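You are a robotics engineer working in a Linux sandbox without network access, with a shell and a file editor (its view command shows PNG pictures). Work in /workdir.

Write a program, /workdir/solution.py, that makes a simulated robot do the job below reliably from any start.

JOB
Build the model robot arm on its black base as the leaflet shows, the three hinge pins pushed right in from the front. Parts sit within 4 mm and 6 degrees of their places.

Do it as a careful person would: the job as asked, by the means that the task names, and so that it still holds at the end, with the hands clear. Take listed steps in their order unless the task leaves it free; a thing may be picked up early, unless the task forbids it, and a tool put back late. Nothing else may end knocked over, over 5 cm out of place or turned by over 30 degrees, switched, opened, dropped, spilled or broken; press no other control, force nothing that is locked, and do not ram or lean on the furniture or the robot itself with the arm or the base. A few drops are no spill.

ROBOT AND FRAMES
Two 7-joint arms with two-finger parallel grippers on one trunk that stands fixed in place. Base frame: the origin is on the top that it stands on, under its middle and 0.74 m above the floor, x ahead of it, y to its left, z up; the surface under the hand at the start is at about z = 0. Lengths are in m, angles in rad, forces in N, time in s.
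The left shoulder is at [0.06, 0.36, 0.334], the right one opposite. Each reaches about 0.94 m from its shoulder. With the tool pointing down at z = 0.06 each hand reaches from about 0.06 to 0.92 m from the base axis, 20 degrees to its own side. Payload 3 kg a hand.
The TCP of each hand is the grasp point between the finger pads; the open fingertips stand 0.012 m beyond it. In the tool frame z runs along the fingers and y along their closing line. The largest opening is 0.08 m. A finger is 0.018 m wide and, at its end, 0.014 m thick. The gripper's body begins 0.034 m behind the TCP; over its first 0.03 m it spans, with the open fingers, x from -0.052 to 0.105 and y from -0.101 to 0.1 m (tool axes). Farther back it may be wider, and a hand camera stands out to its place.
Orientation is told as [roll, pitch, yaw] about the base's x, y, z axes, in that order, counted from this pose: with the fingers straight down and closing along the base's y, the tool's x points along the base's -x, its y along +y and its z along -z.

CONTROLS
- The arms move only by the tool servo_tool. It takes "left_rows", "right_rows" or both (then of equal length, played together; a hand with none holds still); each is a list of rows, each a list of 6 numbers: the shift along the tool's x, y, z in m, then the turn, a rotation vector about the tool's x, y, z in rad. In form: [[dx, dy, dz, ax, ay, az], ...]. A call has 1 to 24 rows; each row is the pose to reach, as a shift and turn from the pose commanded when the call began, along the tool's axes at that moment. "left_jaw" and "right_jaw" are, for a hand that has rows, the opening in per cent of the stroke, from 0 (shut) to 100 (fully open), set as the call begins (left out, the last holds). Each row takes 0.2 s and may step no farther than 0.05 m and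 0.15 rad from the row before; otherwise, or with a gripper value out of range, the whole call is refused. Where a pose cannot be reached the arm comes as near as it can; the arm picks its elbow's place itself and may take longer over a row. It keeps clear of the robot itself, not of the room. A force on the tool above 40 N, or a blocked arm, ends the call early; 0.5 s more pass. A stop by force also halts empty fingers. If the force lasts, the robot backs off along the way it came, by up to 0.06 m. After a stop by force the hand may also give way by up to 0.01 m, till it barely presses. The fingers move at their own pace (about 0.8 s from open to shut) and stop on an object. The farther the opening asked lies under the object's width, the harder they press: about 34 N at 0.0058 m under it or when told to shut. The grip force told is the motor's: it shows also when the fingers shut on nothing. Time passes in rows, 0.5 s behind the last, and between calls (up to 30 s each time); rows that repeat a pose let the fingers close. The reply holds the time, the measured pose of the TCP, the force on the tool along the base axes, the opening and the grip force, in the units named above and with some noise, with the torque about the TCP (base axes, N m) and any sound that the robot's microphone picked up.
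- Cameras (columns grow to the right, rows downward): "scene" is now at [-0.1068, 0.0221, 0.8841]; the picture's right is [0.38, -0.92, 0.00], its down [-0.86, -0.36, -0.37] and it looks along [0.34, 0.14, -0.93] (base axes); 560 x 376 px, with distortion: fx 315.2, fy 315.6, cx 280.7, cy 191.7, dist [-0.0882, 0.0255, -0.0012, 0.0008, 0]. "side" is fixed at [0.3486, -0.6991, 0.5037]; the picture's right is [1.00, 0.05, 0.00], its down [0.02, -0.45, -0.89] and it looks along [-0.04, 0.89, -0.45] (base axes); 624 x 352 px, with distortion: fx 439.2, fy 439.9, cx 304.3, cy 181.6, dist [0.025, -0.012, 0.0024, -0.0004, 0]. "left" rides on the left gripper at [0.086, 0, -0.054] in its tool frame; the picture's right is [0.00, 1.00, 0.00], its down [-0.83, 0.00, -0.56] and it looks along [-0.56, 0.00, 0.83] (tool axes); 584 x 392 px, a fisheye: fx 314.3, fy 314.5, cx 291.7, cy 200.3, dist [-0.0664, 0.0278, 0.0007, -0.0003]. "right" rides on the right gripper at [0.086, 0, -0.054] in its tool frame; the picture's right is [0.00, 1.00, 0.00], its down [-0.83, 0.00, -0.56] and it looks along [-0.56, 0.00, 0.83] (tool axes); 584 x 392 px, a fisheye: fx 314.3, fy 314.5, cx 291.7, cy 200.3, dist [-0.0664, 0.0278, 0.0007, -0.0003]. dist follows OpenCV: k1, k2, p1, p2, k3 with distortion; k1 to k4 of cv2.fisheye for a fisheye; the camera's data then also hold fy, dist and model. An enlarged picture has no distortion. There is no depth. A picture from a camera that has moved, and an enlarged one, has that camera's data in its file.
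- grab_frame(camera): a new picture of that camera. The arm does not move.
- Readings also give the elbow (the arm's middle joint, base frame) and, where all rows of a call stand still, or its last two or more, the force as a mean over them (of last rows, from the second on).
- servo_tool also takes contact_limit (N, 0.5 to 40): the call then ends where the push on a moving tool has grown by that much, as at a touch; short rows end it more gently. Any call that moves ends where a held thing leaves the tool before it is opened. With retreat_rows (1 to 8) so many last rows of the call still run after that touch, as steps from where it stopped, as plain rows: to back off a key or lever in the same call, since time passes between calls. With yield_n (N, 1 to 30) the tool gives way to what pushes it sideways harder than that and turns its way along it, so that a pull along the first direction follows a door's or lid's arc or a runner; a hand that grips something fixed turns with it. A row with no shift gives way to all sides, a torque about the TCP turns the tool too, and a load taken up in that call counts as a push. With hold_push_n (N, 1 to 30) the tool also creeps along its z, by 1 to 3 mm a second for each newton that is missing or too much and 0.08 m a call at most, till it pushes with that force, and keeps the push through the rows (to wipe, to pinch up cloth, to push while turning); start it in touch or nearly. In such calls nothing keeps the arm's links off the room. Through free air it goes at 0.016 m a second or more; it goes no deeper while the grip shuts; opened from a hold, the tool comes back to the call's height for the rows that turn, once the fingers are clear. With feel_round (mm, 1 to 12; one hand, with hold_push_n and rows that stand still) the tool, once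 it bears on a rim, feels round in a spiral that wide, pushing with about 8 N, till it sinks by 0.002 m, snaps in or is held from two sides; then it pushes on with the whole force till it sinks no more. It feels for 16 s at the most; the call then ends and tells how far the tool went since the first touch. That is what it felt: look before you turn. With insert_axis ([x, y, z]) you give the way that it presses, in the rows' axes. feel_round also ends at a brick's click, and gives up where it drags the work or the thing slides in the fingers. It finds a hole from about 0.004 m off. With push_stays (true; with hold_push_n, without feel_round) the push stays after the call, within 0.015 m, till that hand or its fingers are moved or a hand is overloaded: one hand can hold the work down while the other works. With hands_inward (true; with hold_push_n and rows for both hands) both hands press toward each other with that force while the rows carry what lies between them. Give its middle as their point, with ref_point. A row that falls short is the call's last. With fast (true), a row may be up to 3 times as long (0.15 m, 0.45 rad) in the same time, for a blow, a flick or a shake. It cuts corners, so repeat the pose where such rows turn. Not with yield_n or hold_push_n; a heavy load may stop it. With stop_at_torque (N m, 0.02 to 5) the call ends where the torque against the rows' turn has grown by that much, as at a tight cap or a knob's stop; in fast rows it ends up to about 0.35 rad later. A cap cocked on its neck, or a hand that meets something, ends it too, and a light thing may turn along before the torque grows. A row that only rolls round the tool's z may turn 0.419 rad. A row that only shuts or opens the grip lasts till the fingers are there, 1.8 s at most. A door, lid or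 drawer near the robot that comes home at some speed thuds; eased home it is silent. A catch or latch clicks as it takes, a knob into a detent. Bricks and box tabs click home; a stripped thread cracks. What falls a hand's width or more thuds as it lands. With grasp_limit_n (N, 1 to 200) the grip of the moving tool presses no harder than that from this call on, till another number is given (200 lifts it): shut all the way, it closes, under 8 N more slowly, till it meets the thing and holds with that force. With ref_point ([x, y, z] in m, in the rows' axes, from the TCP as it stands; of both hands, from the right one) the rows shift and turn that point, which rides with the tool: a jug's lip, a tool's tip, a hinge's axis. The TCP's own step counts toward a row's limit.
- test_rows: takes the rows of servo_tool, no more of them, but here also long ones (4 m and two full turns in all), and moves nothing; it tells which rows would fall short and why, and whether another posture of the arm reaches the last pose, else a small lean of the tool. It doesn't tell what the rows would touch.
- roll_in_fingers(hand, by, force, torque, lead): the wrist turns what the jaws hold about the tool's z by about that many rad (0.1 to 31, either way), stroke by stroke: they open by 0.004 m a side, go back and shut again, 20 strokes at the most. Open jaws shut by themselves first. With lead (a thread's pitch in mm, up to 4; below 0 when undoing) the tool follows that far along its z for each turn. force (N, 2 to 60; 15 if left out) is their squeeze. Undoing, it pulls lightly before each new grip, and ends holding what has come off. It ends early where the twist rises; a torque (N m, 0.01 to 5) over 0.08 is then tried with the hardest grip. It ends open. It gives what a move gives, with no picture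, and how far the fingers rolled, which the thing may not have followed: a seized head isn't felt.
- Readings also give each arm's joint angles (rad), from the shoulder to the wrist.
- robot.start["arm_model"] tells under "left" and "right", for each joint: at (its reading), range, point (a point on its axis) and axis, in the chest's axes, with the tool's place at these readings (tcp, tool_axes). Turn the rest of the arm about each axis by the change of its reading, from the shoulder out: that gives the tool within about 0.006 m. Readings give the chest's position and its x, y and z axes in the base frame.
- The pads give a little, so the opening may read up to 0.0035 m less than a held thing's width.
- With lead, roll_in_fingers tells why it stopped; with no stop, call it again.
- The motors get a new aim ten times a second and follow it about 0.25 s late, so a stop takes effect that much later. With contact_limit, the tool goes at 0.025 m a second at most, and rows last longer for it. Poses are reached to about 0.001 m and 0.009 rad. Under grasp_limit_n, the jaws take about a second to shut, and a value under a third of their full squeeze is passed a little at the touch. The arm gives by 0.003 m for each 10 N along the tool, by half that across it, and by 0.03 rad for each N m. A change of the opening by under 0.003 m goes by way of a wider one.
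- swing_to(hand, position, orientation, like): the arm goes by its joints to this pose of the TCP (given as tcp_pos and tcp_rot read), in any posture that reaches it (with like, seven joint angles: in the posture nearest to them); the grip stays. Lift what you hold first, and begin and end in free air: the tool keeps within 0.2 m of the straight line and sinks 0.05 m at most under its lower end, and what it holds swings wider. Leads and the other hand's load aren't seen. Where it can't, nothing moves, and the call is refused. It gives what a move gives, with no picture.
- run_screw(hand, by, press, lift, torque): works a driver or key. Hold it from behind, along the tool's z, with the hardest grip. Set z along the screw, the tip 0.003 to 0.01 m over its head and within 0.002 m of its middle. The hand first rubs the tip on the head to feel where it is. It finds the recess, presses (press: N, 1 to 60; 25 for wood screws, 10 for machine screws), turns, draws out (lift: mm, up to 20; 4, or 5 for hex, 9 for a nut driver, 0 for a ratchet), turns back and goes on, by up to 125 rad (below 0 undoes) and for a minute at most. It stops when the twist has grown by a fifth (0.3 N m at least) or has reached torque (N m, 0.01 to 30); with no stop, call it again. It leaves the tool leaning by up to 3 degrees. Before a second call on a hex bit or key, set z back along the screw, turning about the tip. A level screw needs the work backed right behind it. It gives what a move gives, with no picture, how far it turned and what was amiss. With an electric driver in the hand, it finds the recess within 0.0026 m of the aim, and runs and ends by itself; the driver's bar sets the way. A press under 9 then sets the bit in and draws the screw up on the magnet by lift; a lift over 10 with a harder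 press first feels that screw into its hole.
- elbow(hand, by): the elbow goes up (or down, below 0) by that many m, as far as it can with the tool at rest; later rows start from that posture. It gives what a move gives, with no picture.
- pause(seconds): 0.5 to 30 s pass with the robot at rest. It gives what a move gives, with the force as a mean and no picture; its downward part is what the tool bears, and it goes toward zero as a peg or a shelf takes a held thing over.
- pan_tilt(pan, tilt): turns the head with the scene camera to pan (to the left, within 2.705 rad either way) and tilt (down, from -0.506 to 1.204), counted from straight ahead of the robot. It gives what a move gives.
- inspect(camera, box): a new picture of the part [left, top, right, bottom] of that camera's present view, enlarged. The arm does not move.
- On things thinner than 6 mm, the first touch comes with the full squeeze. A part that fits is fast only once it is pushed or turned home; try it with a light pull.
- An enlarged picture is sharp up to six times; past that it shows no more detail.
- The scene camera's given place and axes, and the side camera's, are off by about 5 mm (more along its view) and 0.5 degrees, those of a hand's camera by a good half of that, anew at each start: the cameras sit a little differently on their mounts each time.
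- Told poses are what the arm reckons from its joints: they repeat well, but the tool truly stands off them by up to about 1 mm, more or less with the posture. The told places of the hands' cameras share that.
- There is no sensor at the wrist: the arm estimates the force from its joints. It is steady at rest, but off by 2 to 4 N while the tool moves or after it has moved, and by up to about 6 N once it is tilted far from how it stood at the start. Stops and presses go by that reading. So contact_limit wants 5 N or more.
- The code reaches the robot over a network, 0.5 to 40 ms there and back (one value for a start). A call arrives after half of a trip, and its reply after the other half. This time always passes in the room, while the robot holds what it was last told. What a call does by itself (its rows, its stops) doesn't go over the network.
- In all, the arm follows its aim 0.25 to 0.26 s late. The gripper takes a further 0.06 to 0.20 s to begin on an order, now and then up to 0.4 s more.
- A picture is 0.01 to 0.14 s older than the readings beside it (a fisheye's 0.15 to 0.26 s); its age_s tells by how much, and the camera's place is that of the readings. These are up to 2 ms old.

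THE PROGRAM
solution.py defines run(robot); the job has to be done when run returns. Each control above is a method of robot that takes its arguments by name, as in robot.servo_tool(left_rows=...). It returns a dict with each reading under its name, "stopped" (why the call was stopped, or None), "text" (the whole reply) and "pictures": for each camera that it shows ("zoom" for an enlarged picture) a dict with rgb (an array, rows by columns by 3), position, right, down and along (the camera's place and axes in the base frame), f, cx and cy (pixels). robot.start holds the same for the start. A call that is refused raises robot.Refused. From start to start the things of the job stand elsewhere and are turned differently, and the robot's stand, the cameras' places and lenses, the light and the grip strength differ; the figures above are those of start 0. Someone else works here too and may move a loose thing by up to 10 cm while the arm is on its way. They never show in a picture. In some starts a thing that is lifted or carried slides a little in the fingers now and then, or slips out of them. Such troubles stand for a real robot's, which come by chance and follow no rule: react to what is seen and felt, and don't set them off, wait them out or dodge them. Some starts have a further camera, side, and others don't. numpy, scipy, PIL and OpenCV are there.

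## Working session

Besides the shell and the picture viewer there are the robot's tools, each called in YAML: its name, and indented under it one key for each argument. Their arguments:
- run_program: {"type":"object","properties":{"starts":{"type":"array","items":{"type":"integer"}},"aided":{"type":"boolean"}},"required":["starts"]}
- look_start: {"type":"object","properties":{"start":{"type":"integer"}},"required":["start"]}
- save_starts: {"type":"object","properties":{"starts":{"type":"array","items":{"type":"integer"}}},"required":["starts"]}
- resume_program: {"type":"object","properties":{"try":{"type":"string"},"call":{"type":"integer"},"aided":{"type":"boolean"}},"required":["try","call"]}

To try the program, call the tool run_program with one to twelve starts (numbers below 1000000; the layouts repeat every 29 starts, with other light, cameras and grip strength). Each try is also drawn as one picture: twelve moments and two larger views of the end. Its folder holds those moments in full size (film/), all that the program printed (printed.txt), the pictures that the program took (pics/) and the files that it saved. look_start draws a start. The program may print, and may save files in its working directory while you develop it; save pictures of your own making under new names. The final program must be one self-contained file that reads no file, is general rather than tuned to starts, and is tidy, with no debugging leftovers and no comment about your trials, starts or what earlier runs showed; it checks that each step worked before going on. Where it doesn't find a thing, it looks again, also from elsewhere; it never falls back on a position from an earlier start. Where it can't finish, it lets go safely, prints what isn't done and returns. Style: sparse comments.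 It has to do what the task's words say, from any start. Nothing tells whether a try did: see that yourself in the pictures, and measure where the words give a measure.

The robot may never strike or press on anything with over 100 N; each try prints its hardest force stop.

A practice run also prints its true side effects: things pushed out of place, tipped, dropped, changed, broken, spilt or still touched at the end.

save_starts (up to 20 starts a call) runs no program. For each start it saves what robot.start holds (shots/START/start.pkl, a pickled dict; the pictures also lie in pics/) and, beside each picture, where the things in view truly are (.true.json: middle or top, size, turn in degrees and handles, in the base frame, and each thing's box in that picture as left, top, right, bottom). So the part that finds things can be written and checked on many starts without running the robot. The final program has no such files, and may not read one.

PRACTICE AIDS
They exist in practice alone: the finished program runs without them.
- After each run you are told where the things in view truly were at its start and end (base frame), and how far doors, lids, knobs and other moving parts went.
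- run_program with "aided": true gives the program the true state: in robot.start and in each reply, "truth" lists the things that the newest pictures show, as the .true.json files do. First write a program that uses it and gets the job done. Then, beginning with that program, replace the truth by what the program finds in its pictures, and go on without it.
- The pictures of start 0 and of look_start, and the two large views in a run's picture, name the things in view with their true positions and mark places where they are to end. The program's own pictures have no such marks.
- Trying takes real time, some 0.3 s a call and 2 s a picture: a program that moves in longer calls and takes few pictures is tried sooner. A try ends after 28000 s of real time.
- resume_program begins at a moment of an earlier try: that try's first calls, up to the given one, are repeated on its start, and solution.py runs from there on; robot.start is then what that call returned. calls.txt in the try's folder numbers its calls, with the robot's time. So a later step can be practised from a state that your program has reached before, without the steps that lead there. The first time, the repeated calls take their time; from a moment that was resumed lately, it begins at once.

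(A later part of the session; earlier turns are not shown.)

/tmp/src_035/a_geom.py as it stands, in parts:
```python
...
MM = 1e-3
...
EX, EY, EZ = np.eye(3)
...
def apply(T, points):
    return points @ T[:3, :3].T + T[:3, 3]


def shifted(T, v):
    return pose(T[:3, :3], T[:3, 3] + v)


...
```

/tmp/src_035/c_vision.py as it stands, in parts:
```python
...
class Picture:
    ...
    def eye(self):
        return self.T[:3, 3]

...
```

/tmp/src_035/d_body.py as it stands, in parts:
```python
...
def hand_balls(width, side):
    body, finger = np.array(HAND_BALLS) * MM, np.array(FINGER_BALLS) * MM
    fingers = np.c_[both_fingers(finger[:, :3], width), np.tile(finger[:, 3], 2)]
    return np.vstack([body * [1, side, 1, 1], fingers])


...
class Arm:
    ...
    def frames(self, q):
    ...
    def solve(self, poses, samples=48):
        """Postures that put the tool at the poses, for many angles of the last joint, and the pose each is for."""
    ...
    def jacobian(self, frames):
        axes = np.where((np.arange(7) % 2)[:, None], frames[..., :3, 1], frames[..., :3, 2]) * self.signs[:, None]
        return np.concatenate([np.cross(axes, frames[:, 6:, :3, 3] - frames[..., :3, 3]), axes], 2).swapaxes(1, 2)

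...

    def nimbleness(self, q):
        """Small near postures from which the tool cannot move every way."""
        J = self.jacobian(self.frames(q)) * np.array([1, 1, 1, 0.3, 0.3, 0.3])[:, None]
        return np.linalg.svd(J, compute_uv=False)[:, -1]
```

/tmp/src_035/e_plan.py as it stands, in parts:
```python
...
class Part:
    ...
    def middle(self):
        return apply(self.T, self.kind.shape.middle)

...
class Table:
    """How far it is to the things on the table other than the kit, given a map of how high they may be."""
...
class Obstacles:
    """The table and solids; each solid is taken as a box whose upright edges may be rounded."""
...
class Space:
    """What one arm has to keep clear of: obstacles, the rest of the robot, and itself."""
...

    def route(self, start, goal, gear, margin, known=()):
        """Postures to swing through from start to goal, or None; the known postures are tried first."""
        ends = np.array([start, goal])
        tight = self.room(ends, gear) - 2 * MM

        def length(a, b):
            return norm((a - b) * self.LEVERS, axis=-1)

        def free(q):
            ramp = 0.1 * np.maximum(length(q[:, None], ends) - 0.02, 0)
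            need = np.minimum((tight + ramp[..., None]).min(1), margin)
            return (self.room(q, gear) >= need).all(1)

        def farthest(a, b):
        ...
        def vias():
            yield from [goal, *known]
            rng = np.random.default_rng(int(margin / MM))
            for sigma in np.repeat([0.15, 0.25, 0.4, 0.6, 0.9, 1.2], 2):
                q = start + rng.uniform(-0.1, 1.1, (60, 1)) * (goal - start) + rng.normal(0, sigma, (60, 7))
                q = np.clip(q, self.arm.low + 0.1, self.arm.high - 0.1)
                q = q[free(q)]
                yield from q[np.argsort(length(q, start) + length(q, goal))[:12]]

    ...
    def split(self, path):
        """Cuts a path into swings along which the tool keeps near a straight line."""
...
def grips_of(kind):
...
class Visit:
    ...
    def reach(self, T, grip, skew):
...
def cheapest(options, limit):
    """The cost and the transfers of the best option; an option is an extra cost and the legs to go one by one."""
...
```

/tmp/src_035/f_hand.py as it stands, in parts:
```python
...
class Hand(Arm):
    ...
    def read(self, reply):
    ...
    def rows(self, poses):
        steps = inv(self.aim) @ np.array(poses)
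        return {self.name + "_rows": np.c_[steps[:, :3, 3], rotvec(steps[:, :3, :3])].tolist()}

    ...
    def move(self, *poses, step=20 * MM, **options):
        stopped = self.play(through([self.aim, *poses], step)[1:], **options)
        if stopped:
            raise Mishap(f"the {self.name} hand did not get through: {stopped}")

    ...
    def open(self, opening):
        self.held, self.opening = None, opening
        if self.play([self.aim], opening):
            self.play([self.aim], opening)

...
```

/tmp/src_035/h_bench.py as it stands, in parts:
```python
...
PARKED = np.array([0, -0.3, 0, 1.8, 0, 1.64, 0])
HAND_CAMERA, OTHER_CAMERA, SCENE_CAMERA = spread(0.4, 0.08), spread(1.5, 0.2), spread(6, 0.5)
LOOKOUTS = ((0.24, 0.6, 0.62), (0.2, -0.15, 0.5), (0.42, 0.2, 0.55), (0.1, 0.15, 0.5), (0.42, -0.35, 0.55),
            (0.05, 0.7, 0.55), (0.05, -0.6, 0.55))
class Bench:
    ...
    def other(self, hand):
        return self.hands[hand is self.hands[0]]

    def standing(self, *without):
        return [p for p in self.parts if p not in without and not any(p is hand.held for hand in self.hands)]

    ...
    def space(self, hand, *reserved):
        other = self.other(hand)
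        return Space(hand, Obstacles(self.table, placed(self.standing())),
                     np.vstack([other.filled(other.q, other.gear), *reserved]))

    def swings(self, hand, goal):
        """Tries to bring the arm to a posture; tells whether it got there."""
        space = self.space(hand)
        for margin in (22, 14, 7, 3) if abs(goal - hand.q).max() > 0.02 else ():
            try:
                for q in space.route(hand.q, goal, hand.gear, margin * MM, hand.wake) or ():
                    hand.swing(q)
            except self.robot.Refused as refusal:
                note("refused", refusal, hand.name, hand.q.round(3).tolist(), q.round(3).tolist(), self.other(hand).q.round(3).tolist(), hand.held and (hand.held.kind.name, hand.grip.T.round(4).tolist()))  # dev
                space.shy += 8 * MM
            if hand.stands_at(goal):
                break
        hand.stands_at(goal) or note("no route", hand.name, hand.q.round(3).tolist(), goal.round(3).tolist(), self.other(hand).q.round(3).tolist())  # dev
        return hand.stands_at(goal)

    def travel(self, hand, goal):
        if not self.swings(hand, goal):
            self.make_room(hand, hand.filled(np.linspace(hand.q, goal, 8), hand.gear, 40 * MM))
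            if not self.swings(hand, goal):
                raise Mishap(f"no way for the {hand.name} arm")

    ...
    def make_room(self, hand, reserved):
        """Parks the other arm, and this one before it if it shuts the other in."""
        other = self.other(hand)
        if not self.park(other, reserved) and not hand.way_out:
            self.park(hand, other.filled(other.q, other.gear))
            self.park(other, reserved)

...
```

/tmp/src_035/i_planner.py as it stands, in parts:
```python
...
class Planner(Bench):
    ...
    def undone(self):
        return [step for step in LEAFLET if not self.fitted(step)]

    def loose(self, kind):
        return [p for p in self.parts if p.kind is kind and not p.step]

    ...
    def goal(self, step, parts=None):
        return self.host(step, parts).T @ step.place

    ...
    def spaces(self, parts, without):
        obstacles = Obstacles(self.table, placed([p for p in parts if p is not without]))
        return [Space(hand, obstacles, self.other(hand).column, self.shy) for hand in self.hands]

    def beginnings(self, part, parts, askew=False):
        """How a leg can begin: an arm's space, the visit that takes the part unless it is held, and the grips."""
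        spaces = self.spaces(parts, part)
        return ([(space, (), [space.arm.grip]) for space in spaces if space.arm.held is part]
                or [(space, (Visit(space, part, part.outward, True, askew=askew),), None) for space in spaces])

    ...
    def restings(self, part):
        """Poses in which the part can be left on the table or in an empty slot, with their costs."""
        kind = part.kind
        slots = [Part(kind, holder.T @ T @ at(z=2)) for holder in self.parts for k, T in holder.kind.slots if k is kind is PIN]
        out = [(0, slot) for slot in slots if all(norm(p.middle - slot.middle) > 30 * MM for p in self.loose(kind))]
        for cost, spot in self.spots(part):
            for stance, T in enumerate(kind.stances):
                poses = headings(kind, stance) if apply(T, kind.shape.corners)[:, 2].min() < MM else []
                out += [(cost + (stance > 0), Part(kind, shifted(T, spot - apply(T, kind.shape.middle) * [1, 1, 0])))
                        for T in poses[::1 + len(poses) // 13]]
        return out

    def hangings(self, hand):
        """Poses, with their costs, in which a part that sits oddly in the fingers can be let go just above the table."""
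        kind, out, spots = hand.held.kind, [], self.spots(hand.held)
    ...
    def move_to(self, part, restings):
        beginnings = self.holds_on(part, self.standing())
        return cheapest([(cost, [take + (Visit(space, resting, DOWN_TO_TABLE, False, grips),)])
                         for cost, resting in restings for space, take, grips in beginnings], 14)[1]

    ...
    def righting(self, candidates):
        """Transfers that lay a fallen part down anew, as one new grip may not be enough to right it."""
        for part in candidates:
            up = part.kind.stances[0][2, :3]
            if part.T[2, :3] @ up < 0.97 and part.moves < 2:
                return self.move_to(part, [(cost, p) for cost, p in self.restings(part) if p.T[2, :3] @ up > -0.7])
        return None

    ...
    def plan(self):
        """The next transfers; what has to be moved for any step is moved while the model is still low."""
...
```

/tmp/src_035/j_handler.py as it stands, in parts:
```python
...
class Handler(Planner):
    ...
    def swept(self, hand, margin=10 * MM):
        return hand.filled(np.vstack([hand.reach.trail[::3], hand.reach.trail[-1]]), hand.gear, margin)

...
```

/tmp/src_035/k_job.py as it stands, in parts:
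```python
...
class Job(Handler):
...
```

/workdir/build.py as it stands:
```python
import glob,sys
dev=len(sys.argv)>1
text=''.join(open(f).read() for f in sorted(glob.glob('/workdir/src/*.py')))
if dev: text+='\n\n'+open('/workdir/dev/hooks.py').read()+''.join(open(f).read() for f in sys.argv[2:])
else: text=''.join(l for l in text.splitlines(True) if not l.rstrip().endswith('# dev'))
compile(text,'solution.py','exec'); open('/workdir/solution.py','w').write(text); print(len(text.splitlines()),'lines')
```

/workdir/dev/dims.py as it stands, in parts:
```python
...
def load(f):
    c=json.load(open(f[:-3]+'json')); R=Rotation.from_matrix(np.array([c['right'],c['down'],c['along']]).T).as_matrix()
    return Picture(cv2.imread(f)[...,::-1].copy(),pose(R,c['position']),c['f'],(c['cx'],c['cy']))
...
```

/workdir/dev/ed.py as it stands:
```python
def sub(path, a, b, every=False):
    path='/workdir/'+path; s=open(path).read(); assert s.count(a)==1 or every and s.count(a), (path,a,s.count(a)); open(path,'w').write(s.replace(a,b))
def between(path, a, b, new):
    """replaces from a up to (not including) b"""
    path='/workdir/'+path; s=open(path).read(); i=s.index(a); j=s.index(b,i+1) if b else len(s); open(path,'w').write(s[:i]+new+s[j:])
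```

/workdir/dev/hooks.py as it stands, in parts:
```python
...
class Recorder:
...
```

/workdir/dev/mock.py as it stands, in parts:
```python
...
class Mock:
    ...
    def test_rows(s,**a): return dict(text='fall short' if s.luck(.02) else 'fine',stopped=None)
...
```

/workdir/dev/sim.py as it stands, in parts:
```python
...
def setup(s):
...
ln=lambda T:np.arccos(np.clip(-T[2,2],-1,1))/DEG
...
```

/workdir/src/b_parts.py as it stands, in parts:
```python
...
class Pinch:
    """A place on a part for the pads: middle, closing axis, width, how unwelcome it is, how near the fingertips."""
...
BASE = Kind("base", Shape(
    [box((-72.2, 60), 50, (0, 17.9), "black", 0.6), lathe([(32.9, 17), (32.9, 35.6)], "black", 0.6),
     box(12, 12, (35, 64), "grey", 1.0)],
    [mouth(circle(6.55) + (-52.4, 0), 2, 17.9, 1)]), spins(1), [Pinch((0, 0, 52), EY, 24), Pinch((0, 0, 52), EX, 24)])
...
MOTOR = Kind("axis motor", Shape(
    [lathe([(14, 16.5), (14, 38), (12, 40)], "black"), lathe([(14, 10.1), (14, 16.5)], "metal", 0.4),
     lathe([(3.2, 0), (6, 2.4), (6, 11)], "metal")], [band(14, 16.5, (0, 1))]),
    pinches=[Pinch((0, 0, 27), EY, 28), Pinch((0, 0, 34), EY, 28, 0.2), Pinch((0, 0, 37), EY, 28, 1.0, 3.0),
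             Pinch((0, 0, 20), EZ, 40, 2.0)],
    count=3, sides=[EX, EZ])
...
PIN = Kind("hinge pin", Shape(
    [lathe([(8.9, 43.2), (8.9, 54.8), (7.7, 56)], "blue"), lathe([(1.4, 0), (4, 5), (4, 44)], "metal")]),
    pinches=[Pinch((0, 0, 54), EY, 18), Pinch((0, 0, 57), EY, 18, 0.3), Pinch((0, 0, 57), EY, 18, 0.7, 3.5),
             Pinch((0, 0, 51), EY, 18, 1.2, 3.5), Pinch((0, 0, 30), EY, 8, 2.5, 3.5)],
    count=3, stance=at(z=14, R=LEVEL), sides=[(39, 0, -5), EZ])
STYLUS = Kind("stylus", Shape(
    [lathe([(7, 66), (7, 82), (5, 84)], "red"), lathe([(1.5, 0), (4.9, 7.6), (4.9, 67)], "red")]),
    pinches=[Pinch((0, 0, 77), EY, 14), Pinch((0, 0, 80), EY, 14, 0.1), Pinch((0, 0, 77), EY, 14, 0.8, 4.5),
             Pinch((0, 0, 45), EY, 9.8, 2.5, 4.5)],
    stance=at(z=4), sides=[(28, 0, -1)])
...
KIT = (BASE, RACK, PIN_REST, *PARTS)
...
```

```bash
cd /workdir && export OMP_NUM_THREADS=1 OPENBLAS_NUM_THREADS=1 && cat > /tmp/t20.py <<'E'
exec(open('/workdir/dev/sim.py').read().split("if __name__")[0])
j=setup(11)
m=min(j.loose(MOTOR),key=lambda p:norm(p.middle[:2]-[.18,-.326]))
print(m.middle,[ (p.kind.name,p.middle.round(3)) for p in j.parts if norm(p.middle-m.middle)<.2])
for z,sh in ((27,0),(34,0),(36,2),(37,3),(38,3),(38,4),(39,4),(40,4),(40,2),(41,2)):
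    MOTOR.pinches=[Pinch((0,0,z),EY,28,0,sh)]; grips_of.cache_clear()
    out=[]
    for shy in (12,8,4,0):
        j.shy=shy*MM
        ways=j.beginnings(m,j.standing())
        c,tr=cheapest([(0,[w[1]]) for w in ways],14)
        out.append((round(float(c),1),tr and (tr[0].hand.name,round(ln(tr[0].take.T)),round(float(tr[0].take.T[2,3])*1e3))))
    print(z,sh,len(grips_of(MOTOR)),out,flush=True)
E
timeout 500 python /tmp/t20.py
```

```text
[ 0.181 -0.326  0.02 ] [('forearm', array([ 0.24 , -0.186,  0.017])), ('wrist housing', array([ 0.173, -0.149,  0.017])), ('axis motor', array([ 0.181, -0.326,  0.02 ]))]
27 0 70 [(inf, None), (inf, None), (inf, None), (2.8, ('left', 55, 29))]
34 0 68 [(inf, None), (inf, None), (inf, None), (1.5, ('left', 50, 37))]
36 2 53 [(inf, None), (2.5, ('left', 65, 39)), (2.2, ('left', 65, 39)), (1.5, ('left', 35, 41))]
37 3 43 [(inf, None), (2.4, ('left', 60, 41)), (2.1, ('left', 60, 41)), (1.8, ('left', 60, 41))]
38 3 34 [(inf, None), (3.0, ('left', 70, 41)), (2.6, ('left', 70, 41)), (2.4, ('left', 70, 41))]
38 4 21 [(inf, None), (inf, None), (inf, None), (inf, None)]
39 4 20 [(inf, None), (inf, None), (inf, None), (inf, None)]
40 4 18 [(inf, None), (inf, None), (inf, None), (inf, None)]
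40 2 32 [(inf, None), (2.2, ('left', 55, 43)), (1.8, ('left', 55, 43)), (1.6, ('left', 55, 43))]
41 2 27 [(inf, None), (2.2, ('left', 55, 44)), (1.9, ('left', 55, 44)), (1.6, ('left', 55, 44))]
```

```bash
cd /workdir && ls runs/035_start11 runs/035_start11/film | head -40; grep -n "MISHAP\|STEP\|  plan" runs/035_start11/log.txt | tail -32 | cut -c1-200
```

```text
runs/035_start11:
calls.pkl
calls.txt
end.pkl
film
film.png
log.txt
looks.pkl
map.pkl
pics
printed.txt
solution.py
survey1.pkl
survey2.pkl
survey3.pkl
survey4.pkl
survey5.pkl
survey6.pkl
survey7.pkl
survey8.pkl
survey9.pkl

runs/035_start11/film:
00_0s.png
01_29s.png
02_77s.png
03_143s.png
04_200s.png
05_285s.png
06_437s.png
07_586s.png
08_767s.png
09_856s.png
10_959s.png
11_1075s.png
727:149/21.9 STEP top motor | axis motor left fit [-0.54 -0.55 -0.64] [-0.48  0.57 -0.67] skew 0.000 [0.34 0.09 0.24]
732:149/22.1 MISHAP the left arm cannot follow its path
748:155/22.5   plan top motor 12.000 inf 0
749:160/22.6   plan top motor 4.000 inf 0
750:164/22.7   plan top motor -4.000 2.184 1
751:164/22.7 STEP top motor | axis motor right fit [-0.57 -0.59 -0.57] [-0.76  0.27 -0.59] skew 0.000 [0.34 0.09 0.24]
755:164/22.9 MISHAP the right arm cannot follow its path
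770:171/23.4   plan top motor 12.000 inf 0
771:175/23.5   plan top motor 4.000 inf 0
772:180/23.6   plan top motor -4.000 2.446 1
773:180/23.6 STEP top motor | axis motor left fit [-0.35 -0.36 -0.86] [ 0.39  0.28 -0.87] skew 0.000 [0.34 0.09 0.24]
779:180/23.8 MISHAP the left arm cannot follow its path
796:187/24.4   plan top motor 12.000 inf 0
797:192/24.4   plan top motor 4.000 inf 0
798:196/24.5   plan top motor -4.000 2.881 1
799:196/24.5 STEP top motor | axis motor left fit [-0.54 -0.55 -0.64] [-0.48  0.57 -0.67] skew 0.000 [0.34 0.09 0.24]
804:196/24.7 MISHAP the left arm cannot follow its path
820:203/25.4   plan top motor 12.000 inf 0
821:208/25.6   plan top motor 4.000 inf 0
822:213/25.7   plan top motor -4.000 2.723 1
823:213/25.7 STEP top motor | axis motor left fit [-0.49  0.12 -0.86] [ 0.39  0.28 -0.87] skew 0.000 [0.34 0.09 0.24]
828:213/25.9 MISHAP the left arm cannot follow its path
846:219/26.4   plan top motor 12.000 inf 0
847:224/26.5   plan top motor 4.000 inf 0
848:230/26.6   plan top motor -4.000 3.295 1
849:230/26.6 STEP top motor | axis motor right fit [-0.54 -0.55 -0.64] [-0.71  0.25 -0.66] skew 0.000 [0.34 0.09 0.24]
853:230/26.8 MISHAP the right arm cannot follow its path
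868:237/27.3   plan top motor 12.000 inf 0
869:242/27.4   plan top motor 4.000 inf 0
870:247/27.5   plan top motor -4.000 3.956 1
871:247/27.5 STEP top motor | axis motor left fit [-0.35 -0.36 -0.86] [ 0.39  0.28 -0.87] skew 0.000 [0.34 0.09 0.24]
877:247/27.8 MISHAP the left arm cannot follow its path
```

```bash
cd /workdir && export OMP_NUM_THREADS=1 OPENBLAS_NUM_THREADS=1 && cat > dev/exp_near.py <<'E'
def run(robot):
    robot = Recorder(robot)
    j = Job(robot)
    h, ps = pickle.load(open('/workdir/dev/map11.pkl', 'rb')) if False else pickle.loads(__import__('zlib').decompress(__import__('base64').b64decode(_MAP)))
    names = {k.name: k for k in KIT}
    j.parts = [Part(names[n], T) for n, T in ps]; j.table = Table(h)
    for hand in j.hands:
        hand.move(shifted(hand.aim, np.clip(0.45 - hand.T[2, 3], 0, 0.15) * EZ), step=40 * MM)
    for hand in j.hands: j.travel(hand, PARKED)
    m = min(j.loose(MOTOR), key=lambda p: norm(p.middle[:2] - [.18, -.326]))
    for z, sh, shy in ((37, 3, 8), (37, 3, 4), (37, 3, 0), (40, 2, 8), (40, 2, 4), (40, 2, 0), (34, 0, 0), (27, 0, 0), (36, 2, 0)):
        MOTOR.pinches = [Pinch((0, 0, z), EY, 28, 0, sh)]; grips_of.cache_clear()
        j.shy = shy * MM
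        c, tr = cheapest([(0, [w[1]]) for w in j.beginnings(m, j.standing())], 14)
        if not tr: print(z, sh, shy, 'none'); continue
        t = tr[0]; hand, reach = t.hand, t.take
        hand.open(reach.opening); hand.reach = reach
        try:
            j.make_room(hand, j.swept(hand)); j.travel(hand, reach.trail[0])
        except Mishap as e:
            print(z, sh, shy, e); continue
        poses = [*reach.before, reach.T, *reach.after]
        text = robot.test_rows(**hand.rows(poses))["text"]
        sp = Space(hand, Obstacles(None, []), j.other(hand).column, 0)
        room = sp.room(reach.trail, hand_balls(reach.opening, hand.side), True).min(0)
        print(z, sh, shy, hand.name, round(c, 1), reach.T[:3, 2].round(2), 'balls', np.argsort(room)[:3] - len(hand.radii), (np.sort(room)[:3] * 1e3).round(1), text[:260].replace("\n", " | "))
E
python - <<'E'
import pickle,zlib,base64
d=open('/workdir/dev/map11.pkl','rb').read()
open('/workdir/dev/exp_near_map.py','w').write('_MAP=%r\n'%base64.b64encode(zlib.compress(d,9)).decode())
E
ls -la dev/exp_near_map.py; python build.py dev dev/exp_near.py dev/exp_near_map.py
```

```text
-rw-r--r-- 1 agent agent 11092 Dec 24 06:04 dev/exp_near_map.py
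2817 lines
```

run_program:
  starts: [11]
  aided: true

```text
start 11: the program ran to its end; ended at 29 s after 31 calls; force stops 0; side effects: none; picture: runs/036_start11/film.png
truly, at the start (base frame, m): model base middle [0.334, 0.09, 0.032], turned -81.0 degrees; dial ring middle [0.181, 0.269, 0.005], turned 176.0 degrees; turret middle [0.132, 0.086, 0.035], turned -70.0 degrees; lower arm middle [0.375, 0.222, 0.01], turned -87.0 degrees; elbow housing middle [0.325, 0.386, 0.045], turned -49.0 degrees; forearm middle [0.24, -0.185, 0.016], turned -96.0 degrees; wrist housing middle [0.172, -0.15, 0.018], turned -89.0 degrees; hinge pin middle [0.322, -0.024, 0.014], turned -88.0 degrees; hinge pin middle [0.323, -0.074, 0.014], turned -88.0 degrees; hinge pin middle [0.325, -0.123, 0.014], turned -88.0 degrees; axis motor middle [0.18, -0.326, 0.02], turned 120.0 degrees; axis motor middle [0.467, -0.137, 0.02], turned 65.0 degrees; axis motor middle [0.431, 0.06, 0.02], turned 24.0 degrees; tool flange middle [0.521, -0.192, 0.018], turned -55.0 degrees; stylus middle [0.399, -0.272, 0.046], turned -91.0 degrees; leaflet middle [0.647, 0.14, 0.133], turned -87.0 degrees
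truly, at the end (base frame, m): model base middle [0.334, 0.09, 0.032], turned -81.0 degrees; dial ring middle [0.181, 0.269, 0.005], turned 176.0 degrees; turret middle [0.132, 0.086, 0.035], turned -70.0 degrees; lower arm middle [0.375, 0.222, 0.01], turned -87.0 degrees; elbow housing middle [0.325, 0.386, 0.045], turned -49.0 degrees; forearm middle [0.24, -0.185, 0.016], turned -96.0 degrees; wrist housing middle [0.172, -0.15, 0.018], turned -89.0 degrees; hinge pin middle [0.322, -0.024, 0.014], turned -88.0 degrees; hinge pin middle [0.323, -0.074, 0.014], turned -88.0 degrees; hinge pin middle [0.325, -0.123, 0.014], turned -88.0 degrees; axis motor middle [0.162, -0.231, 0.014], turned -170.0 degrees; axis motor middle [0.467, -0.137, 0.02], turned 65.0 degrees; axis motor middle [0.431, 0.06, 0.02], turned 24.0 degrees; tool flange middle [0.521, -0.192, 0.018], turned -55.0 degrees; stylus middle [0.399, -0.272, 0.046], turned -91.0 degrees; blue disc middle [0.265, -0.44, 0.005], turned -90.0 degrees
37 3 8 left 2.4 [-0.75 -0.45 -0.49] balls [18 12 19] [11.7 23.8 24.5] every row is in reach
37 3 4 left 2.1 [-0.75 -0.45 -0.49] balls [18 12 19] [11.7 23.8 24.5] every row is in reach
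37 3 0 left 1.8 [-0.75 -0.45 -0.49] balls [18 12 19] [11.7 23.8 24.5] every row is in reach
40 2 8 left 2.2 [-0.71 -0.42 -0.57] balls [18 12 19] [10.9 14.8 22.7] every row is in reach
40 2 4 left 1.8 [-0.71 -0.42 -0.57] balls [18 12 19] [10.9 14.8 22.7] every row is in reach
40 2 0 left 1.6 [-0.71 -0.42 -0.57] balls [18 12 19] [10.9 14.8 22.7] every row is in reach
34 0 0 left 1.5 [-0.54 -0.55 -0.64] balls [18 12 19] [ 1.1  2.1 11.9] left hand would fall short: row 2, 3, 4 (row 2: the arm would meet the robot's body; short by 0.007 m and 0.0 rad; no clear posture reaches the last pose from here; it does with the tool turned by [-0.052, 0.209, -0.14] rad about the base axes)
27 0 0 left 2.8 [-0.57 -0.59 -0.57] balls [18 12 19] [ 1.1  8.5 12.5] left hand would fall short: row 3, 4 (row 3: the arm would meet the robot's body; short by 0.04 m and 0.0 rad; no clear posture reaches the last pose from here; it does with the tool turned by [-0.052, 0.209, -0.157] rad about the base axes)
36 2 0 left 1.5 [-0.56  0.14 -0.82] balls [18 14 19] [1.  6.4 8.2] left hand would fall short: row 3, 4 (row 3: the arm would meet the robot's body; short by 0.035 m and 0.0 rad; no clear posture reaches the last pose from here; it does with the tool turned by [-0.07, -0.262, 0.0] rad about the base axes)
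```

```bash
cd /workdir && export OMP_NUM_THREADS=1 OPENBLAS_NUM_THREADS=1 && cat > /tmp/e2.py <<'E'
exec(open('/workdir/dev/ed.py').read())
sub('src/e_plan.py','''    def route(self, start, goal, gear, margin, known=()):
        """Postures to swing through from start to goal, or None; the known postures are tried first."""
        ends = np.array([start, goal])
        tight = self.room(ends, gear) - 2 * MM
''','''    def route(self, start, goal, gear, margin, lane, known=()):
        """Postures to swing through, or None; the tool strays by lane at most, and known postures are tried first."""
        ends = np.array([start, goal])
        tight, (here, there) = self.room(ends, gear) - 2 * MM, self.arm.frames(ends)[:, 6, :3, 3]
        line = np.linspace(here, there, 12)
''')
sub('src/e_plan.py','''            return (self.room(q, gear) >= need).all(1)
''','''            off = self.arm.frames(q)[:, 6:, :3, 3] - line
            return (self.room(q, gear) >= need).all(1) & (norm(off, axis=2).min(1) < lane)
''')
E
python /tmp/e2.py; cat > /tmp/t21.py <<'E'
exec(open('/workdir/dev/sim.py').read().split("if __name__")[0])
import os
out=[]
for s in map(int,sys.argv[1:]):
    j=setup(s)
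    for n in range(40):
        if not j.undone(): break
        tr=j.plan(); st=j.undone()[0]
        if not tr: break
        t=tr[0]
        if t.part.kind is not BASE:
            h=t.hand; h.held,h.grip,h.width=t.part,t.grip,t.grip.width
            out.append((s,t.part.kind.name,h.name,t.take.trail[-1],t.put.trail[0],h.gear,[(p.kind.name,p.T) for p in j.standing()])); h.held=None
        if t.goal.step: t.part.step=st
        else: t.part.moves+=1
        t.part.T=j.siting[1] if t.part.kind is BASE else t.goal.T
pickle.dump(out,open('/tmp/carries%s.pkl'%sys.argv[1],'wb'))
E
(timeout 550 python /tmp/t21.py 15 7 8 19 & timeout 550 python /tmp/t21.py 0 3 21 23; wait); ls -la /tmp/carries*
```

```text
-rw-r--r-- 1 agent agent 112078 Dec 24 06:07 /tmp/carries0.pkl
-rw-r--r-- 1 agent agent 112778 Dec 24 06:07 /tmp/carries15.pkl
```

```bash
cd /workdir && export OMP_NUM_THREADS=1 OPENBLAS_NUM_THREADS=1 && cat > /tmp/t22.py <<'E'
exec(open('/workdir/dev/sim.py').read().split("if __name__")[0])
C=pickle.load(open('/tmp/carries%s.pkl'%sys.argv[1],'rb')); J={}
for s,name,hn,a,b,gear,parts in C:
    j=J.get(s) or J.setdefault(s,setup(s)); h=j.hands[hn=='right']; o=j.other(h)
    j.parts=[Part(NAMES[k],T) for k,T in parts]
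    o.q=PARKED+[1.2*(1 if o.name=='left' else -1),0,0,0,0,0,0]
    sp=j.space(h); line=''
    for lane in (9,.16,.1):
        t0=time.time(); r=sp.route(a,b,gear,22*MM,lane); dt=time.time()-t0
        if r is None: line+=f' | none {dt:.1f}s'; continue
        p=np.vstack([h.frames(np.linspace(u,v,20))[:,6,:3,3] for u,v in zip([a]+r,r)])
        L=np.linspace(p[0],p[-1],30); off=norm(p[:,None]-L,axis=2).min(1)
        line+=f' | n{len(r)} z{p[:,2].max():.2f} off{off.max():.2f} len{norm(np.diff(p,axis=0),axis=1).sum():.2f} {dt:.1f}s'
        if off.max()<.1: break
    if lane<9: print(s,name[:6],f'z{p[0,2]:.2f}->{p[-1,2]:.2f} dq{abs(a-b).max():.1f}',line,flush=True)
print(len(C))
E
(timeout 550 python /tmp/t22.py 15 > /tmp/o1 & timeout 550 python /tmp/t22.py 0 >/tmp/o2; wait); cat /tmp/o1 /tmp/o2
```

```text
15 wrist  z0.10->0.09 dq0.8  | none 0.7s | none 0.1s | none 0.1s
15 dial r z0.10->0.09 dq0.7  | none 0.5s | none 0.0s | none 0.0s
15 hinge  z0.10->0.13 dq2.8  | n3 z0.14 off0.17 len0.67 0.3s | n3 z0.15 off0.14 len0.76 0.2s | none 0.4s
15 hinge  z0.10->0.16 dq2.5  | n3 z0.21 off0.20 len0.75 0.4s | none 0.7s | none 0.4s
15 axis m z0.12->0.07 dq0.4  | n4 z0.23 off0.28 len1.10 0.6s | none 0.5s | none 0.3s
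15 axis m z0.11->0.31 dq3.1  | n3 z0.37 off0.25 len0.78 0.2s | n5 z0.35 off0.15 len0.84 0.2s | none 0.4s
15 forear z0.11->0.31 dq1.8  | none 1.1s | none 0.5s | none 0.3s
15 wrist  z0.11->0.31 dq4.2  | none 1.1s | none 0.5s | none 0.3s
15 hinge  z0.10->0.20 dq2.0  | n3 z0.27 off0.28 len0.92 0.2s | none 0.7s | none 0.5s
15 tool f z0.10->0.20 dq1.9  | none 0.7s | none 0.1s | none 0.1s
15 stylus z0.10->0.20 dq0.9  | none 1.0s | none 0.4s | none 0.2s
7 dial r z0.10->0.20 dq1.4  | none 0.7s | none 0.1s | none 0.0s
7 turret z0.10->0.20 dq1.8  | none 0.9s | none 0.2s | none 0.1s
7 lower  z0.10->0.20 dq1.4  | none 0.7s | none 0.1s | none 0.0s
7 axis m z0.12->0.07 dq3.9  | n4 z0.24 off0.21 len1.05 0.4s | n4 z0.21 off0.15 len0.64 0.4s | none 0.2s
7 axis m z0.11->0.27 dq1.4  | n2 z0.33 off0.12 len0.49 0.1s | n2 z0.33 off0.12 len0.49 0.1s | n2 z0.28 off0.08 len0.45 0.1s
7 forear z0.11->0.21 dq2.7  | n2 z0.23 off0.16 len0.44 0.0s | n2 z0.23 off0.16 len0.42 0.1s | n3 z0.23 off0.10 len0.46 0.1s
7 wrist  z0.11->0.21 dq0.5  | none 1.5s | none 0.6s | none 0.2s
8 forear z0.11->0.09 dq1.3  | n3 z0.14 off0.17 len1.05 0.5s | n3 z0.13 off0.14 len1.02 0.3s | n4 z0.13 off0.07 len0.94 0.3s
8 dial r z0.09->0.12 dq1.2  | n2 z0.18 off0.10 len0.36 0.2s | n2 z0.18 off0.10 len0.36 0.2s | n2 z0.14 off0.05 len0.32 0.1s
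8 lower  z0.10->0.26 dq3.1  | n5 z0.36 off0.17 len0.70 0.1s | n5 z0.26 off0.15 len0.62 0.1s | none 0.2s
8 elbow  z0.15->0.30 dq3.2  | n5 z0.36 off0.26 len1.19 0.8s | none 0.2s | none 0.1s
8 axis m z0.12->0.07 dq1.8  | n5 z0.53 off0.50 len1.32 0.6s | none 0.6s | none 0.3s
8 axis m z0.12->0.07 dq3.0  | none 1.1s | none 0.5s | none 0.3s
8 forear z0.10->0.20 dq1.1  | n4 z0.23 off0.13 len0.73 0.4s | n4 z0.23 off0.13 len0.73 0.3s | none 0.4s
8 wrist  z0.07->0.20 dq1.4  | n3 z0.20 off0.30 len0.71 0.4s | n4 z0.20 off0.11 len0.42 0.3s | none 0.3s
19 lower  z0.14->0.17 dq3.8  | none 0.6s | none 0.1s | none 0.0s
19 axis m z0.12->0.07 dq1.9  | n4 z0.35 off0.38 len1.31 0.6s | none 0.4s | none 0.3s
19 axis m z0.11->0.27 dq1.8  | n2 z0.35 off0.15 len0.54 0.0s | n2 z0.35 off0.15 len0.54 0.0s | n3 z0.33 off0.10 len0.52 0.1s
59Traceback (most recent call last):
  File "/tmp/t22.py", line 15, in <module>
    if lane<9: print(s,name[:6],f'z{p[0,2]:.2f}->{p[-1,2]:.2f} dq{abs(a-b).max():.1f}',line,flush=True)
                                    ^
NameError: name 'p' is not defined. Did you mean: 'np'?
```

```bash
cd /workdir && export OMP_NUM_THREADS=1 OPENBLAS_NUM_THREADS=1 && cat > /tmp/e3.py <<'E'
exec(open('/workdir/dev/ed.py').read())
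sub('src/e_plan.py','''                q = start + rng.uniform(-0.1, 1.1, (60, 1)) * (goal - start) + rng.normal(0, sigma, (60, 7))
''','''                share = rng.uniform(-0.1, 1.1, (60, 1))
                q = start + share * (goal - start) + rng.normal(0, sigma, (60, 7))
                if lane < np.inf:
                    q = self.arm.pulled(q, here + share * (there - here) + lane * rng.normal(0.3 * EZ, 0.35, (60, 3)))
''')
sub('src/d_body.py','''    def nimbleness(self, q):''','''    def pulled(self, q, points):
        """Postures near these that have the tool about at the points."""
        for _ in range(4):
            frames = self.frames(q)
            J, error = self.jacobian(frames)[:, :3], points - frames[:, 6, :3, 3]
            q = q + (np.linalg.solve(J @ J.swapaxes(1, 2) + 0.01 * np.eye(3), error[..., None]) * J).sum(1)
        return q

    def nimbleness(self, q):''')
E
python /tmp/e3.py; cat > /tmp/t22.py <<'E'
exec(open('/workdir/dev/sim.py').read().split("if __name__")[0])
C=pickle.load(open('/tmp/carries%s.pkl'%sys.argv[1],'rb')); J={}
for s,name,hn,a,b,gear,parts in C:
    j=J.get(s) or J.setdefault(s,setup(s)); h=j.hands[hn=='right']; o=j.other(h)
    j.parts=[Part(NAMES[k],T) for k,T in parts]
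    sp=j.spaces(j.parts,None)[hn=='right']; line=''
    for lane in (np.inf,.24,.17,.11):
        t0=time.time(); r=sp.route(a,b,gear,22*MM,lane); dt=time.time()-t0
        if r is None: line+=f' | none {dt:.1f}s'; continue
        p=np.vstack([h.frames(np.linspace(u,v,20))[:,6,:3,3] for u,v in zip([a]+r,r)])
        L=np.linspace(p[0],p[-1],30); off=norm(p[:,None]-L,axis=2).min(1)
        line+=f' | n{len(r)} z{p[:,2].max():.2f} o{off.max():.2f} l{norm(np.diff(p,axis=0),axis=1).sum():.2f} {dt:.1f}s'
        if off.max()<.11 and lane>1: break
    if lane<9: print(s,name[:6],f'dq{abs(a-b).max():.1f}',line,flush=True)
print(len(C))
E
(timeout 550 python /tmp/t22.py 15 > /tmp/o1 & timeout 550 python /tmp/t22.py 0 >/tmp/o2; wait); cat /tmp/o1 /tmp/o2
```

```text
15 wrist  dq0.8  | n4 z0.32 o0.25 l0.97 0.5s | n3 z0.20 o0.18 l0.60 0.4s | n3 z0.22 o0.12 l0.49 0.5s | n3 z0.17 o0.09 l0.45 0.7s
15 hinge  dq2.8  | n3 z0.14 o0.17 l0.67 0.3s | n3 z0.19 o0.15 l0.65 0.1s | n4 z0.19 o0.17 l0.67 0.3s | none 1.0s
15 hinge  dq2.5  | n3 z0.21 o0.20 l0.75 0.4s | n3 z0.34 o0.22 l0.82 0.9s | n6 z0.29 o0.14 l0.72 1.2s | none 1.1s
15 axis m dq0.4  | n4 z0.23 o0.28 l1.10 0.6s | n6 z0.21 o0.23 l0.94 0.6s | none 0.8s | none 0.8s
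15 axis m dq3.1  | n3 z0.37 o0.25 l0.78 0.2s | n4 z0.35 o0.23 l0.99 0.1s | n3 z0.31 o0.13 l0.61 0.1s | none 0.9s
15 forear dq1.8  | n4 z0.20 o0.11 l0.79 0.3s | n3 z0.27 o0.12 l0.70 0.2s | n2 z0.30 o0.11 l0.69 0.3s | n4 z0.28 o0.10 l0.70 0.5s
15 hinge  dq2.0  | n3 z0.27 o0.28 l0.92 0.2s | n3 z0.31 o0.18 l0.90 0.4s | none 1.2s | none 1.2s
7 lower  dq1.4  | n3 z0.26 o0.16 l0.49 0.1s | n2 z0.26 o0.10 l0.33 0.1s | n2 z0.25 o0.07 l0.29 0.1s | n2 z0.25 o0.05 l0.26 0.0s
7 axis m dq3.9  | n4 z0.24 o0.21 l1.05 0.4s | n5 z0.19 o0.16 l0.79 0.2s | n3 z0.14 o0.15 l0.56 0.4s | n4 z0.17 o0.10 l0.47 0.5s
7 axis m dq1.4  | n2 z0.33 o0.12 l0.49 0.1s | n2 z0.30 o0.13 l0.49 0.0s | n2 z0.30 o0.10 l0.48 0.1s | n2 z0.30 o0.09 l0.45 0.1s
7 forear dq2.7  | n2 z0.23 o0.16 l0.44 0.0s | n2 z0.23 o0.16 l0.44 0.0s | n2 z0.23 o0.16 l0.44 0.0s | none 1.0s
7 wrist  dq0.5  | n4 z0.35 o0.27 l0.77 0.4s | n5 z0.32 o0.21 l0.63 0.2s | n4 z0.30 o0.14 l0.49 0.3s | n3 z0.26 o0.10 l0.42 0.5s
8 forear dq1.3  | n3 z0.14 o0.17 l1.05 0.5s | n3 z0.14 o0.12 l0.91 0.1s | n3 z0.15 o0.13 l0.92 0.1s | n4 z0.13 o0.10 l0.99 0.5s
8 lower  dq3.1  | n3 z0.33 o0.12 l0.48 0.0s | n4 z0.26 o0.10 l0.41 0.1s | n4 z0.26 o0.11 l0.36 0.1s | n4 z0.26 o0.06 l0.35 0.1s
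8 axis m dq1.8  | n5 z0.53 o0.50 l1.32 0.6s | none 0.9s | none 1.0s | none 1.0s
8 axis m dq3.0  | n2 z0.28 o0.19 l0.70 0.1s | n3 z0.32 o0.17 l0.67 0.0s | n3 z0.29 o0.13 l0.67 0.0s | n3 z0.29 o0.11 l0.68 0.1s
8 forear dq1.1  | n4 z0.23 o0.13 l0.73 0.3s | n4 z0.20 o0.07 l0.60 0.2s | n6 z0.20 o0.07 l0.63 0.4s | n4 z0.20 o0.07 l0.62 0.2s
8 wrist  dq1.4  | n4 z0.20 o0.18 l0.42 0.2s | n3 z0.21 o0.12 l0.43 0.1s | n6 z0.23 o0.13 l0.38 0.3s | n5 z0.24 o0.11 l0.43 0.5s
19 lower  dq3.8  | n2 z0.26 o0.18 l0.43 0.1s | n2 z0.28 o0.15 l0.38 0.1s | n3 z0.26 o0.11 l0.31 0.1s | n3 z0.26 o0.09 l0.33 0.1s
19 axis m dq1.9  | n4 z0.35 o0.38 l1.31 0.6s | none 1.1s | none 1.2s | none 1.2s
19 axis m dq1.8  | n2 z0.35 o0.15 l0.54 0.0s | n2 z0.35 o0.15 l0.54 0.0s | n2 z0.35 o0.15 l0.54 0.0s | n3 z0.34 o0.10 l0.51 0.0s
59
0 turret dq1.8  | n3 z0.42 o0.32 l1.01 0.6s | n4 z0.26 o0.15 l0.56 0.2s | n4 z0.23 o0.10 l0.54 0.1s | n4 z0.20 o0.08 l0.43 0.5s
0 hinge  dq1.6  | n2 z0.26 o0.17 l0.48 0.1s | n3 z0.15 o0.08 l0.35 0.0s | n3 z0.10 o0.05 l0.30 0.1s | n3 z0.15 o0.10 l0.39 0.1s
0 hinge  dq1.2  | n4 z0.34 o0.25 l0.84 0.1s | n3 z0.20 o0.08 l0.42 0.1s | n3 z0.22 o0.08 l0.42 0.2s | n3 z0.18 o0.10 l0.42 0.1s
0 axis m dq1.0  | n4 z0.23 o0.22 l0.69 0.2s | n5 z0.20 o0.18 l0.63 0.7s | n4 z0.20 o0.13 l0.52 0.6s | none 1.0s
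0 axis m dq3.0  | n2 z0.27 o0.17 l0.63 0.0s | n2 z0.27 o0.17 l0.63 0.0s | n3 z0.29 o0.16 l0.66 0.0s | n4 z0.27 o0.11 l0.59 0.1s
0 axis m dq0.8  | n2 z0.31 o0.14 l0.40 0.2s | n3 z0.38 o0.18 l0.47 0.2s | n3 z0.31 o0.13 l0.40 0.1s | n3 z0.31 o0.08 l0.34 0.1s
0 hinge  dq1.3  | n3 z0.34 o0.23 l0.75 0.3s | n3 z0.27 o0.13 l0.52 0.3s | n3 z0.31 o0.13 l0.61 0.3s | none 1.1s
3 dial r dq1.4  | n2 z0.20 o0.14 l0.40 0.0s | n2 z0.20 o0.14 l0.40 0.0s | n2 z0.20 o0.14 l0.40 0.0s | n3 z0.19 o0.11 l0.35 0.0s
3 axis m dq3.8  | n4 z0.17 o0.22 l0.58 0.2s | n3 z0.18 o0.18 l0.62 0.4s | n4 z0.22 o0.17 l0.62 0.9s | none 0.9s
3 axis m dq2.6  | n3 z0.31 o0.21 l0.94 0.2s | n2 z0.28 o0.12 l0.61 0.1s | n2 z0.34 o0.10 l0.71 0.2s | n2 z0.31 o0.09 l0.65 0.3s
3 hinge  dq1.9  | n3 z0.15 o0.16 l0.44 0.1s | n2 z0.16 o0.19 l0.53 0.0s | n3 z0.13 o0.10 l0.34 0.1s | n5 z0.13 o0.11 l0.47 0.1s
21 elbow  dq3.0  | n2 z0.30 o0.22 l0.57 0.0s | n2 z0.30 o0.22 l0.57 0.0s | n3 z0.30 o0.16 l0.57 0.0s | n4 z0.30 o0.11 l0.47 0.4s
21 axis m dq3.2  | none 1.3s | none 1.4s | none 1.3s | none 1.3s
21 forear dq1.4  | n2 z0.20 o0.11 l0.44 0.0s | n2 z0.24 o0.07 l0.42 0.1s | n2 z0.24 o0.16 l0.50 0.1s | n2 z0.20 o0.07 l0.40 0.1s
21 wrist  dq1.9  | n4 z0.25 o0.15 l0.55 0.2s | n3 z0.33 o0.18 l0.67 0.1s | n4 z0.29 o0.16 l0.57 0.4s | n3 z0.28 o0.10 l0.55 0.6s
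23 forear dq1.2  | n5 z0.78 o0.68 l2.01 0.9s | none 0.9s | none 1.0s | none 1.0s
23 axis m dq2.5  | n2 z0.27 o0.21 l0.71 0.0s | n3 z0.27 o0.19 l0.84 0.1s | n4 z0.27 o0.16 l0.70 0.1s | n3 z0.27 o0.10 l0.55 0.4s
23 wrist  dq3.0  | n4 z0.27 o0.35 l0.91 0.6s | n5 z0.33 o0.18 l0.90 0.2s | n6 z0.28 o0.17 l1.02 1.4s | none 1.1s
23 hinge  dq1.9  | n2 z0.24 o0.12 l0.49 0.0s | n3 z0.24 o0.10 l0.50 0.1s | n3 z0.24 o0.13 l0.52 0.1s | n3 z0.24 o0.11 l0.53 0.1s
23 tool f dq0.9  | n3 z0.32 o0.28 l0.74 0.4s | n4 z0.31 o0.16 l0.61 0.4s | n4 z0.31 o0.13 l0.51 1.1s | none 1.3s
59
```

```bash
cd /workdir && export OMP_NUM_THREADS=1 OPENBLAS_NUM_THREADS=1 && cat > /tmp/e4.py <<'E'
exec(open('/workdir/dev/ed.py').read())
sub('src/h_bench.py','''        """Tries to bring the arm to a posture; tells whether it got there."""
        space = self.space(hand)
        for margin in (22, 14, 7, 3) if abs(goal - hand.q).max() > 0.02 else ():
            try:
                for q in space.route(hand.q, goal, hand.gear, margin * MM, hand.wake) or ():''','''        """Tries to bring the arm to a posture, a load by a low and direct way; tells whether it got there."""
        space, ways = self.space(hand), LANES * bool(hand.held) + [(margin, np.inf) for margin in (22, 14, 7, 3)]
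        for margin, lane in ways if abs(goal - hand.q).max() > 0.02 else ():
            try:
                for q in space.route(hand.q, goal, hand.gear, margin * MM, lane, hand.wake) or ():''')
sub('src/h_bench.py','''LOOKOUTS = (''','''LANES = [(22, 0.11), (22, 0.17), (15, 0.17), (15, 0.26)]
LOOKOUTS = (''')
sub('src/i_planner.py','''                out += [(cost + (stance > 0), Part(kind, shifted(T, spot - apply(T, kind.shape.middle) * [1, 1, 0])))
                        for T in poses[::1 + len(poses) // 13]]
        return out
''','''                out += [(cost + (stance > 0), Part(kind, shifted(T, spot - apply(T, kind.shape.middle) * [1, 1, 0])))
                        for T in poses[::1 + len(poses) // 13]]
        if kind in (PIN, STYLUS):
            out += [(cost + 1.5, Part(kind, shifted(p.T, 7 * MM * EZ))) for cost, p in out if abs(p.T[2, 2]) < 0.5 < cost]
        return out
''')
sub('src/i_planner.py','''            up = part.kind.stances[0][2, :3]
            if part.T[2, :3] @ up < 0.97 and part.moves < 2:
                return self.move_to(part, [(cost, p) for cost, p in self.restings(part) if p.T[2, :3] @ up > -0.7])
''','''            if part.T[2, :3] @ part.kind.stances[0][2, :3] < 0.97 and part.moves < 2:
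                return self.move_to(part, [(cost, p) for cost, p in self.restings(part) if p.T[2, 2] > -0.7])
''')
E
python /tmp/e4.py; cat /tmp/t12.py; grep -n "MISHAP\|STEP\|  plan\|INJECT\|gone\|propped" runs/035_start20/log.txt | tail -42 | cut -c1-180
```

```text
exec(open('/workdir/dev/sim.py').read())
def note(*a): pass
S,P=sights_of('035_start20',3); T0=shifted(PIN.stances[2],np.array([.46,.479,0]))
for s in S:
    if not s.picture.shows(T0[None,:3,3]).all(): continue
    ev=s.evidence(PIN,P); m=s.match(PIN,T0,ev,.004); g=s.fitted(PIN,m[1],P,3*MM)
    L=s.leads(PIN,(1,2),ev); near=[(i,round(a,2),round(T[2,2],1)) for i,(a,T) in enumerate(L) if np.linalg.norm(T[:2,3]-T0[:2,3])<.07]
    b,T=s.find(PIN,P,1,[])
    print(s.camera.name,'match %.2f score %.2f seen %d belief %.2f'%(m[0],g.score(),g.seen,s.belief(PIN,g,ev)),len(L),near[:4],'find',round(b,2),T is not None and T[:3,3])
g=freely(PIN,T0,[s.view(PIN,T0,P,.025) for s in S if s.picture.shows(T0[None,:3,3]).all()],.009); print(g.score(),g.seen)
602:136/19.6   plan shelf motor 12.000 -0.653 1
603:136/19.6 STEP shelf motor | axis motor right fit [-0. -0. -1.] [-0. -0. -1.] skew 0.000 [0.29 0.16 0.21]
643:139/20.6   plan top motor 12.000 -0.127 1
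644:139/20.6 STEP top motor | axis motor right fit [-0.05 -0.07 -1.  ] [-0.   -0.12 -0.99] skew 0.000 [0.3  0.12 0.24]
684:142/21.6   plan forearm 12.000 -0.467 1
685:142/21.6 STEP forearm | forearm left fit [-0.03  0.33 -0.94] [-0.06  0.3  -0.95] skew 0.000 [0.31 0.07 0.2 ]
732:146/22.9   plan wrist housing 12.000 -0.063 1
733:146/22.9 STEP wrist housing | wrist housing left fit [-0.   -0.01 -1.  ] [-0.    0.02 -1.  ] skew 0.000 [0.32 0.01 0.2 ]
787:155/25.3   plan wrist pin 12.000 inf 0
788:157/25.3   plan wrist pin 4.000 inf 0
789:158/25.3   plan wrist pin -4.000 inf 0
790:160/25.4   plan wrist pin -10.000 inf 0
791:160/25.4 MISHAP no way to fit the wrist pin
807:166/26.1   gone hinge pin
820:170/27.3   gone stylus
827:181/28.0   propped hinge pin 235 [(0.37, 273, array([ 253., -425.,    8.])), (0.3, 363, array([ 273., -423.,   11.])), (0.38, 347, array([ 294., -402.,    6.])), (0.4, 293, arr
829:181/28.0   plan stylus 12.000 -0.573 1
830:181/28.0 MISHAP no way to fit the wrist pin
853:189/30.1   gone stylus
860:200/30.7   propped hinge pin 232 [(0.41, 271, array([ 254., -423.,   12.])), (0.32, 349, array([ 277., -424.,   16.])), (0.34, 340, array([ 295., -402.,   10.])), (0.35, 302, a
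862:200/30.7   plan stylus 12.000 -0.573 1
863:200/30.7 MISHAP no way to fit the wrist pin
887:209/32.6   gone stylus
894:219/33.2   propped hinge pin 218 [(0.32, 377, array([ 273., -420.,   22.])), (0.34, 351, array([ 253., -424.,    9.])), (0.34, 320, array([ 294., -402.,    5.])), (0.38, 311, a
896:219/33.2   plan stylus 12.000 -0.573 1
897:219/33.2 MISHAP no way to fit the wrist pin
920:227/34.8   gone stylus
927:237/35.4   propped hinge pin 233 [(0.3, 371, array([ 273., -423.,   11.])), (0.37, 267, array([ 253., -423.,   11.])), (0.34, 320, array([ 293., -401.,   12.])), (0.35, 280, ar
929:237/35.4   plan stylus 12.000 -0.573 1
930:237/35.4 MISHAP no way to fit the wrist pin
953:244/37.2   gone stylus
960:255/37.8   propped hinge pin 234 [(0.29, 363, array([ 273., -423.,   11.])), (0.32, 343, array([ 254., -424.,    9.])), (0.37, 345, array([ 294., -402.,    6.])), (0.23, 238, a
962:255/37.8   plan stylus 12.000 -0.573 1
963:255/37.8 MISHAP no way to fit the wrist pin
986:263/39.7   gone stylus
993:273/40.3   propped hinge pin 230 [(0.32, 352, array([ 275., -424.,   13.])), (0.33, 358, array([ 273., -418.,   23.])), (0.38, 337, array([ 256., -422.,   19.])), (0.34, 314, a
995:273/40.3   plan stylus 12.000 -0.574 1
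996:273/40.3 MISHAP no way to fit the wrist pin
1020:282/42.2   gone stylus
1027:292/42.9   propped hinge pin 224 [(0.34, 356, array([ 274., -423.,   10.])), (0.34, 276, array([ 254., -423.,   12.])), (0.34, 323, array([ 253., -423.,   13.])), (0.39, 349, 
1029:293/42.9   plan stylus 12.000 -0.573 1
1030:293/42.9 MISHAP no way to fit the wrist pin
```

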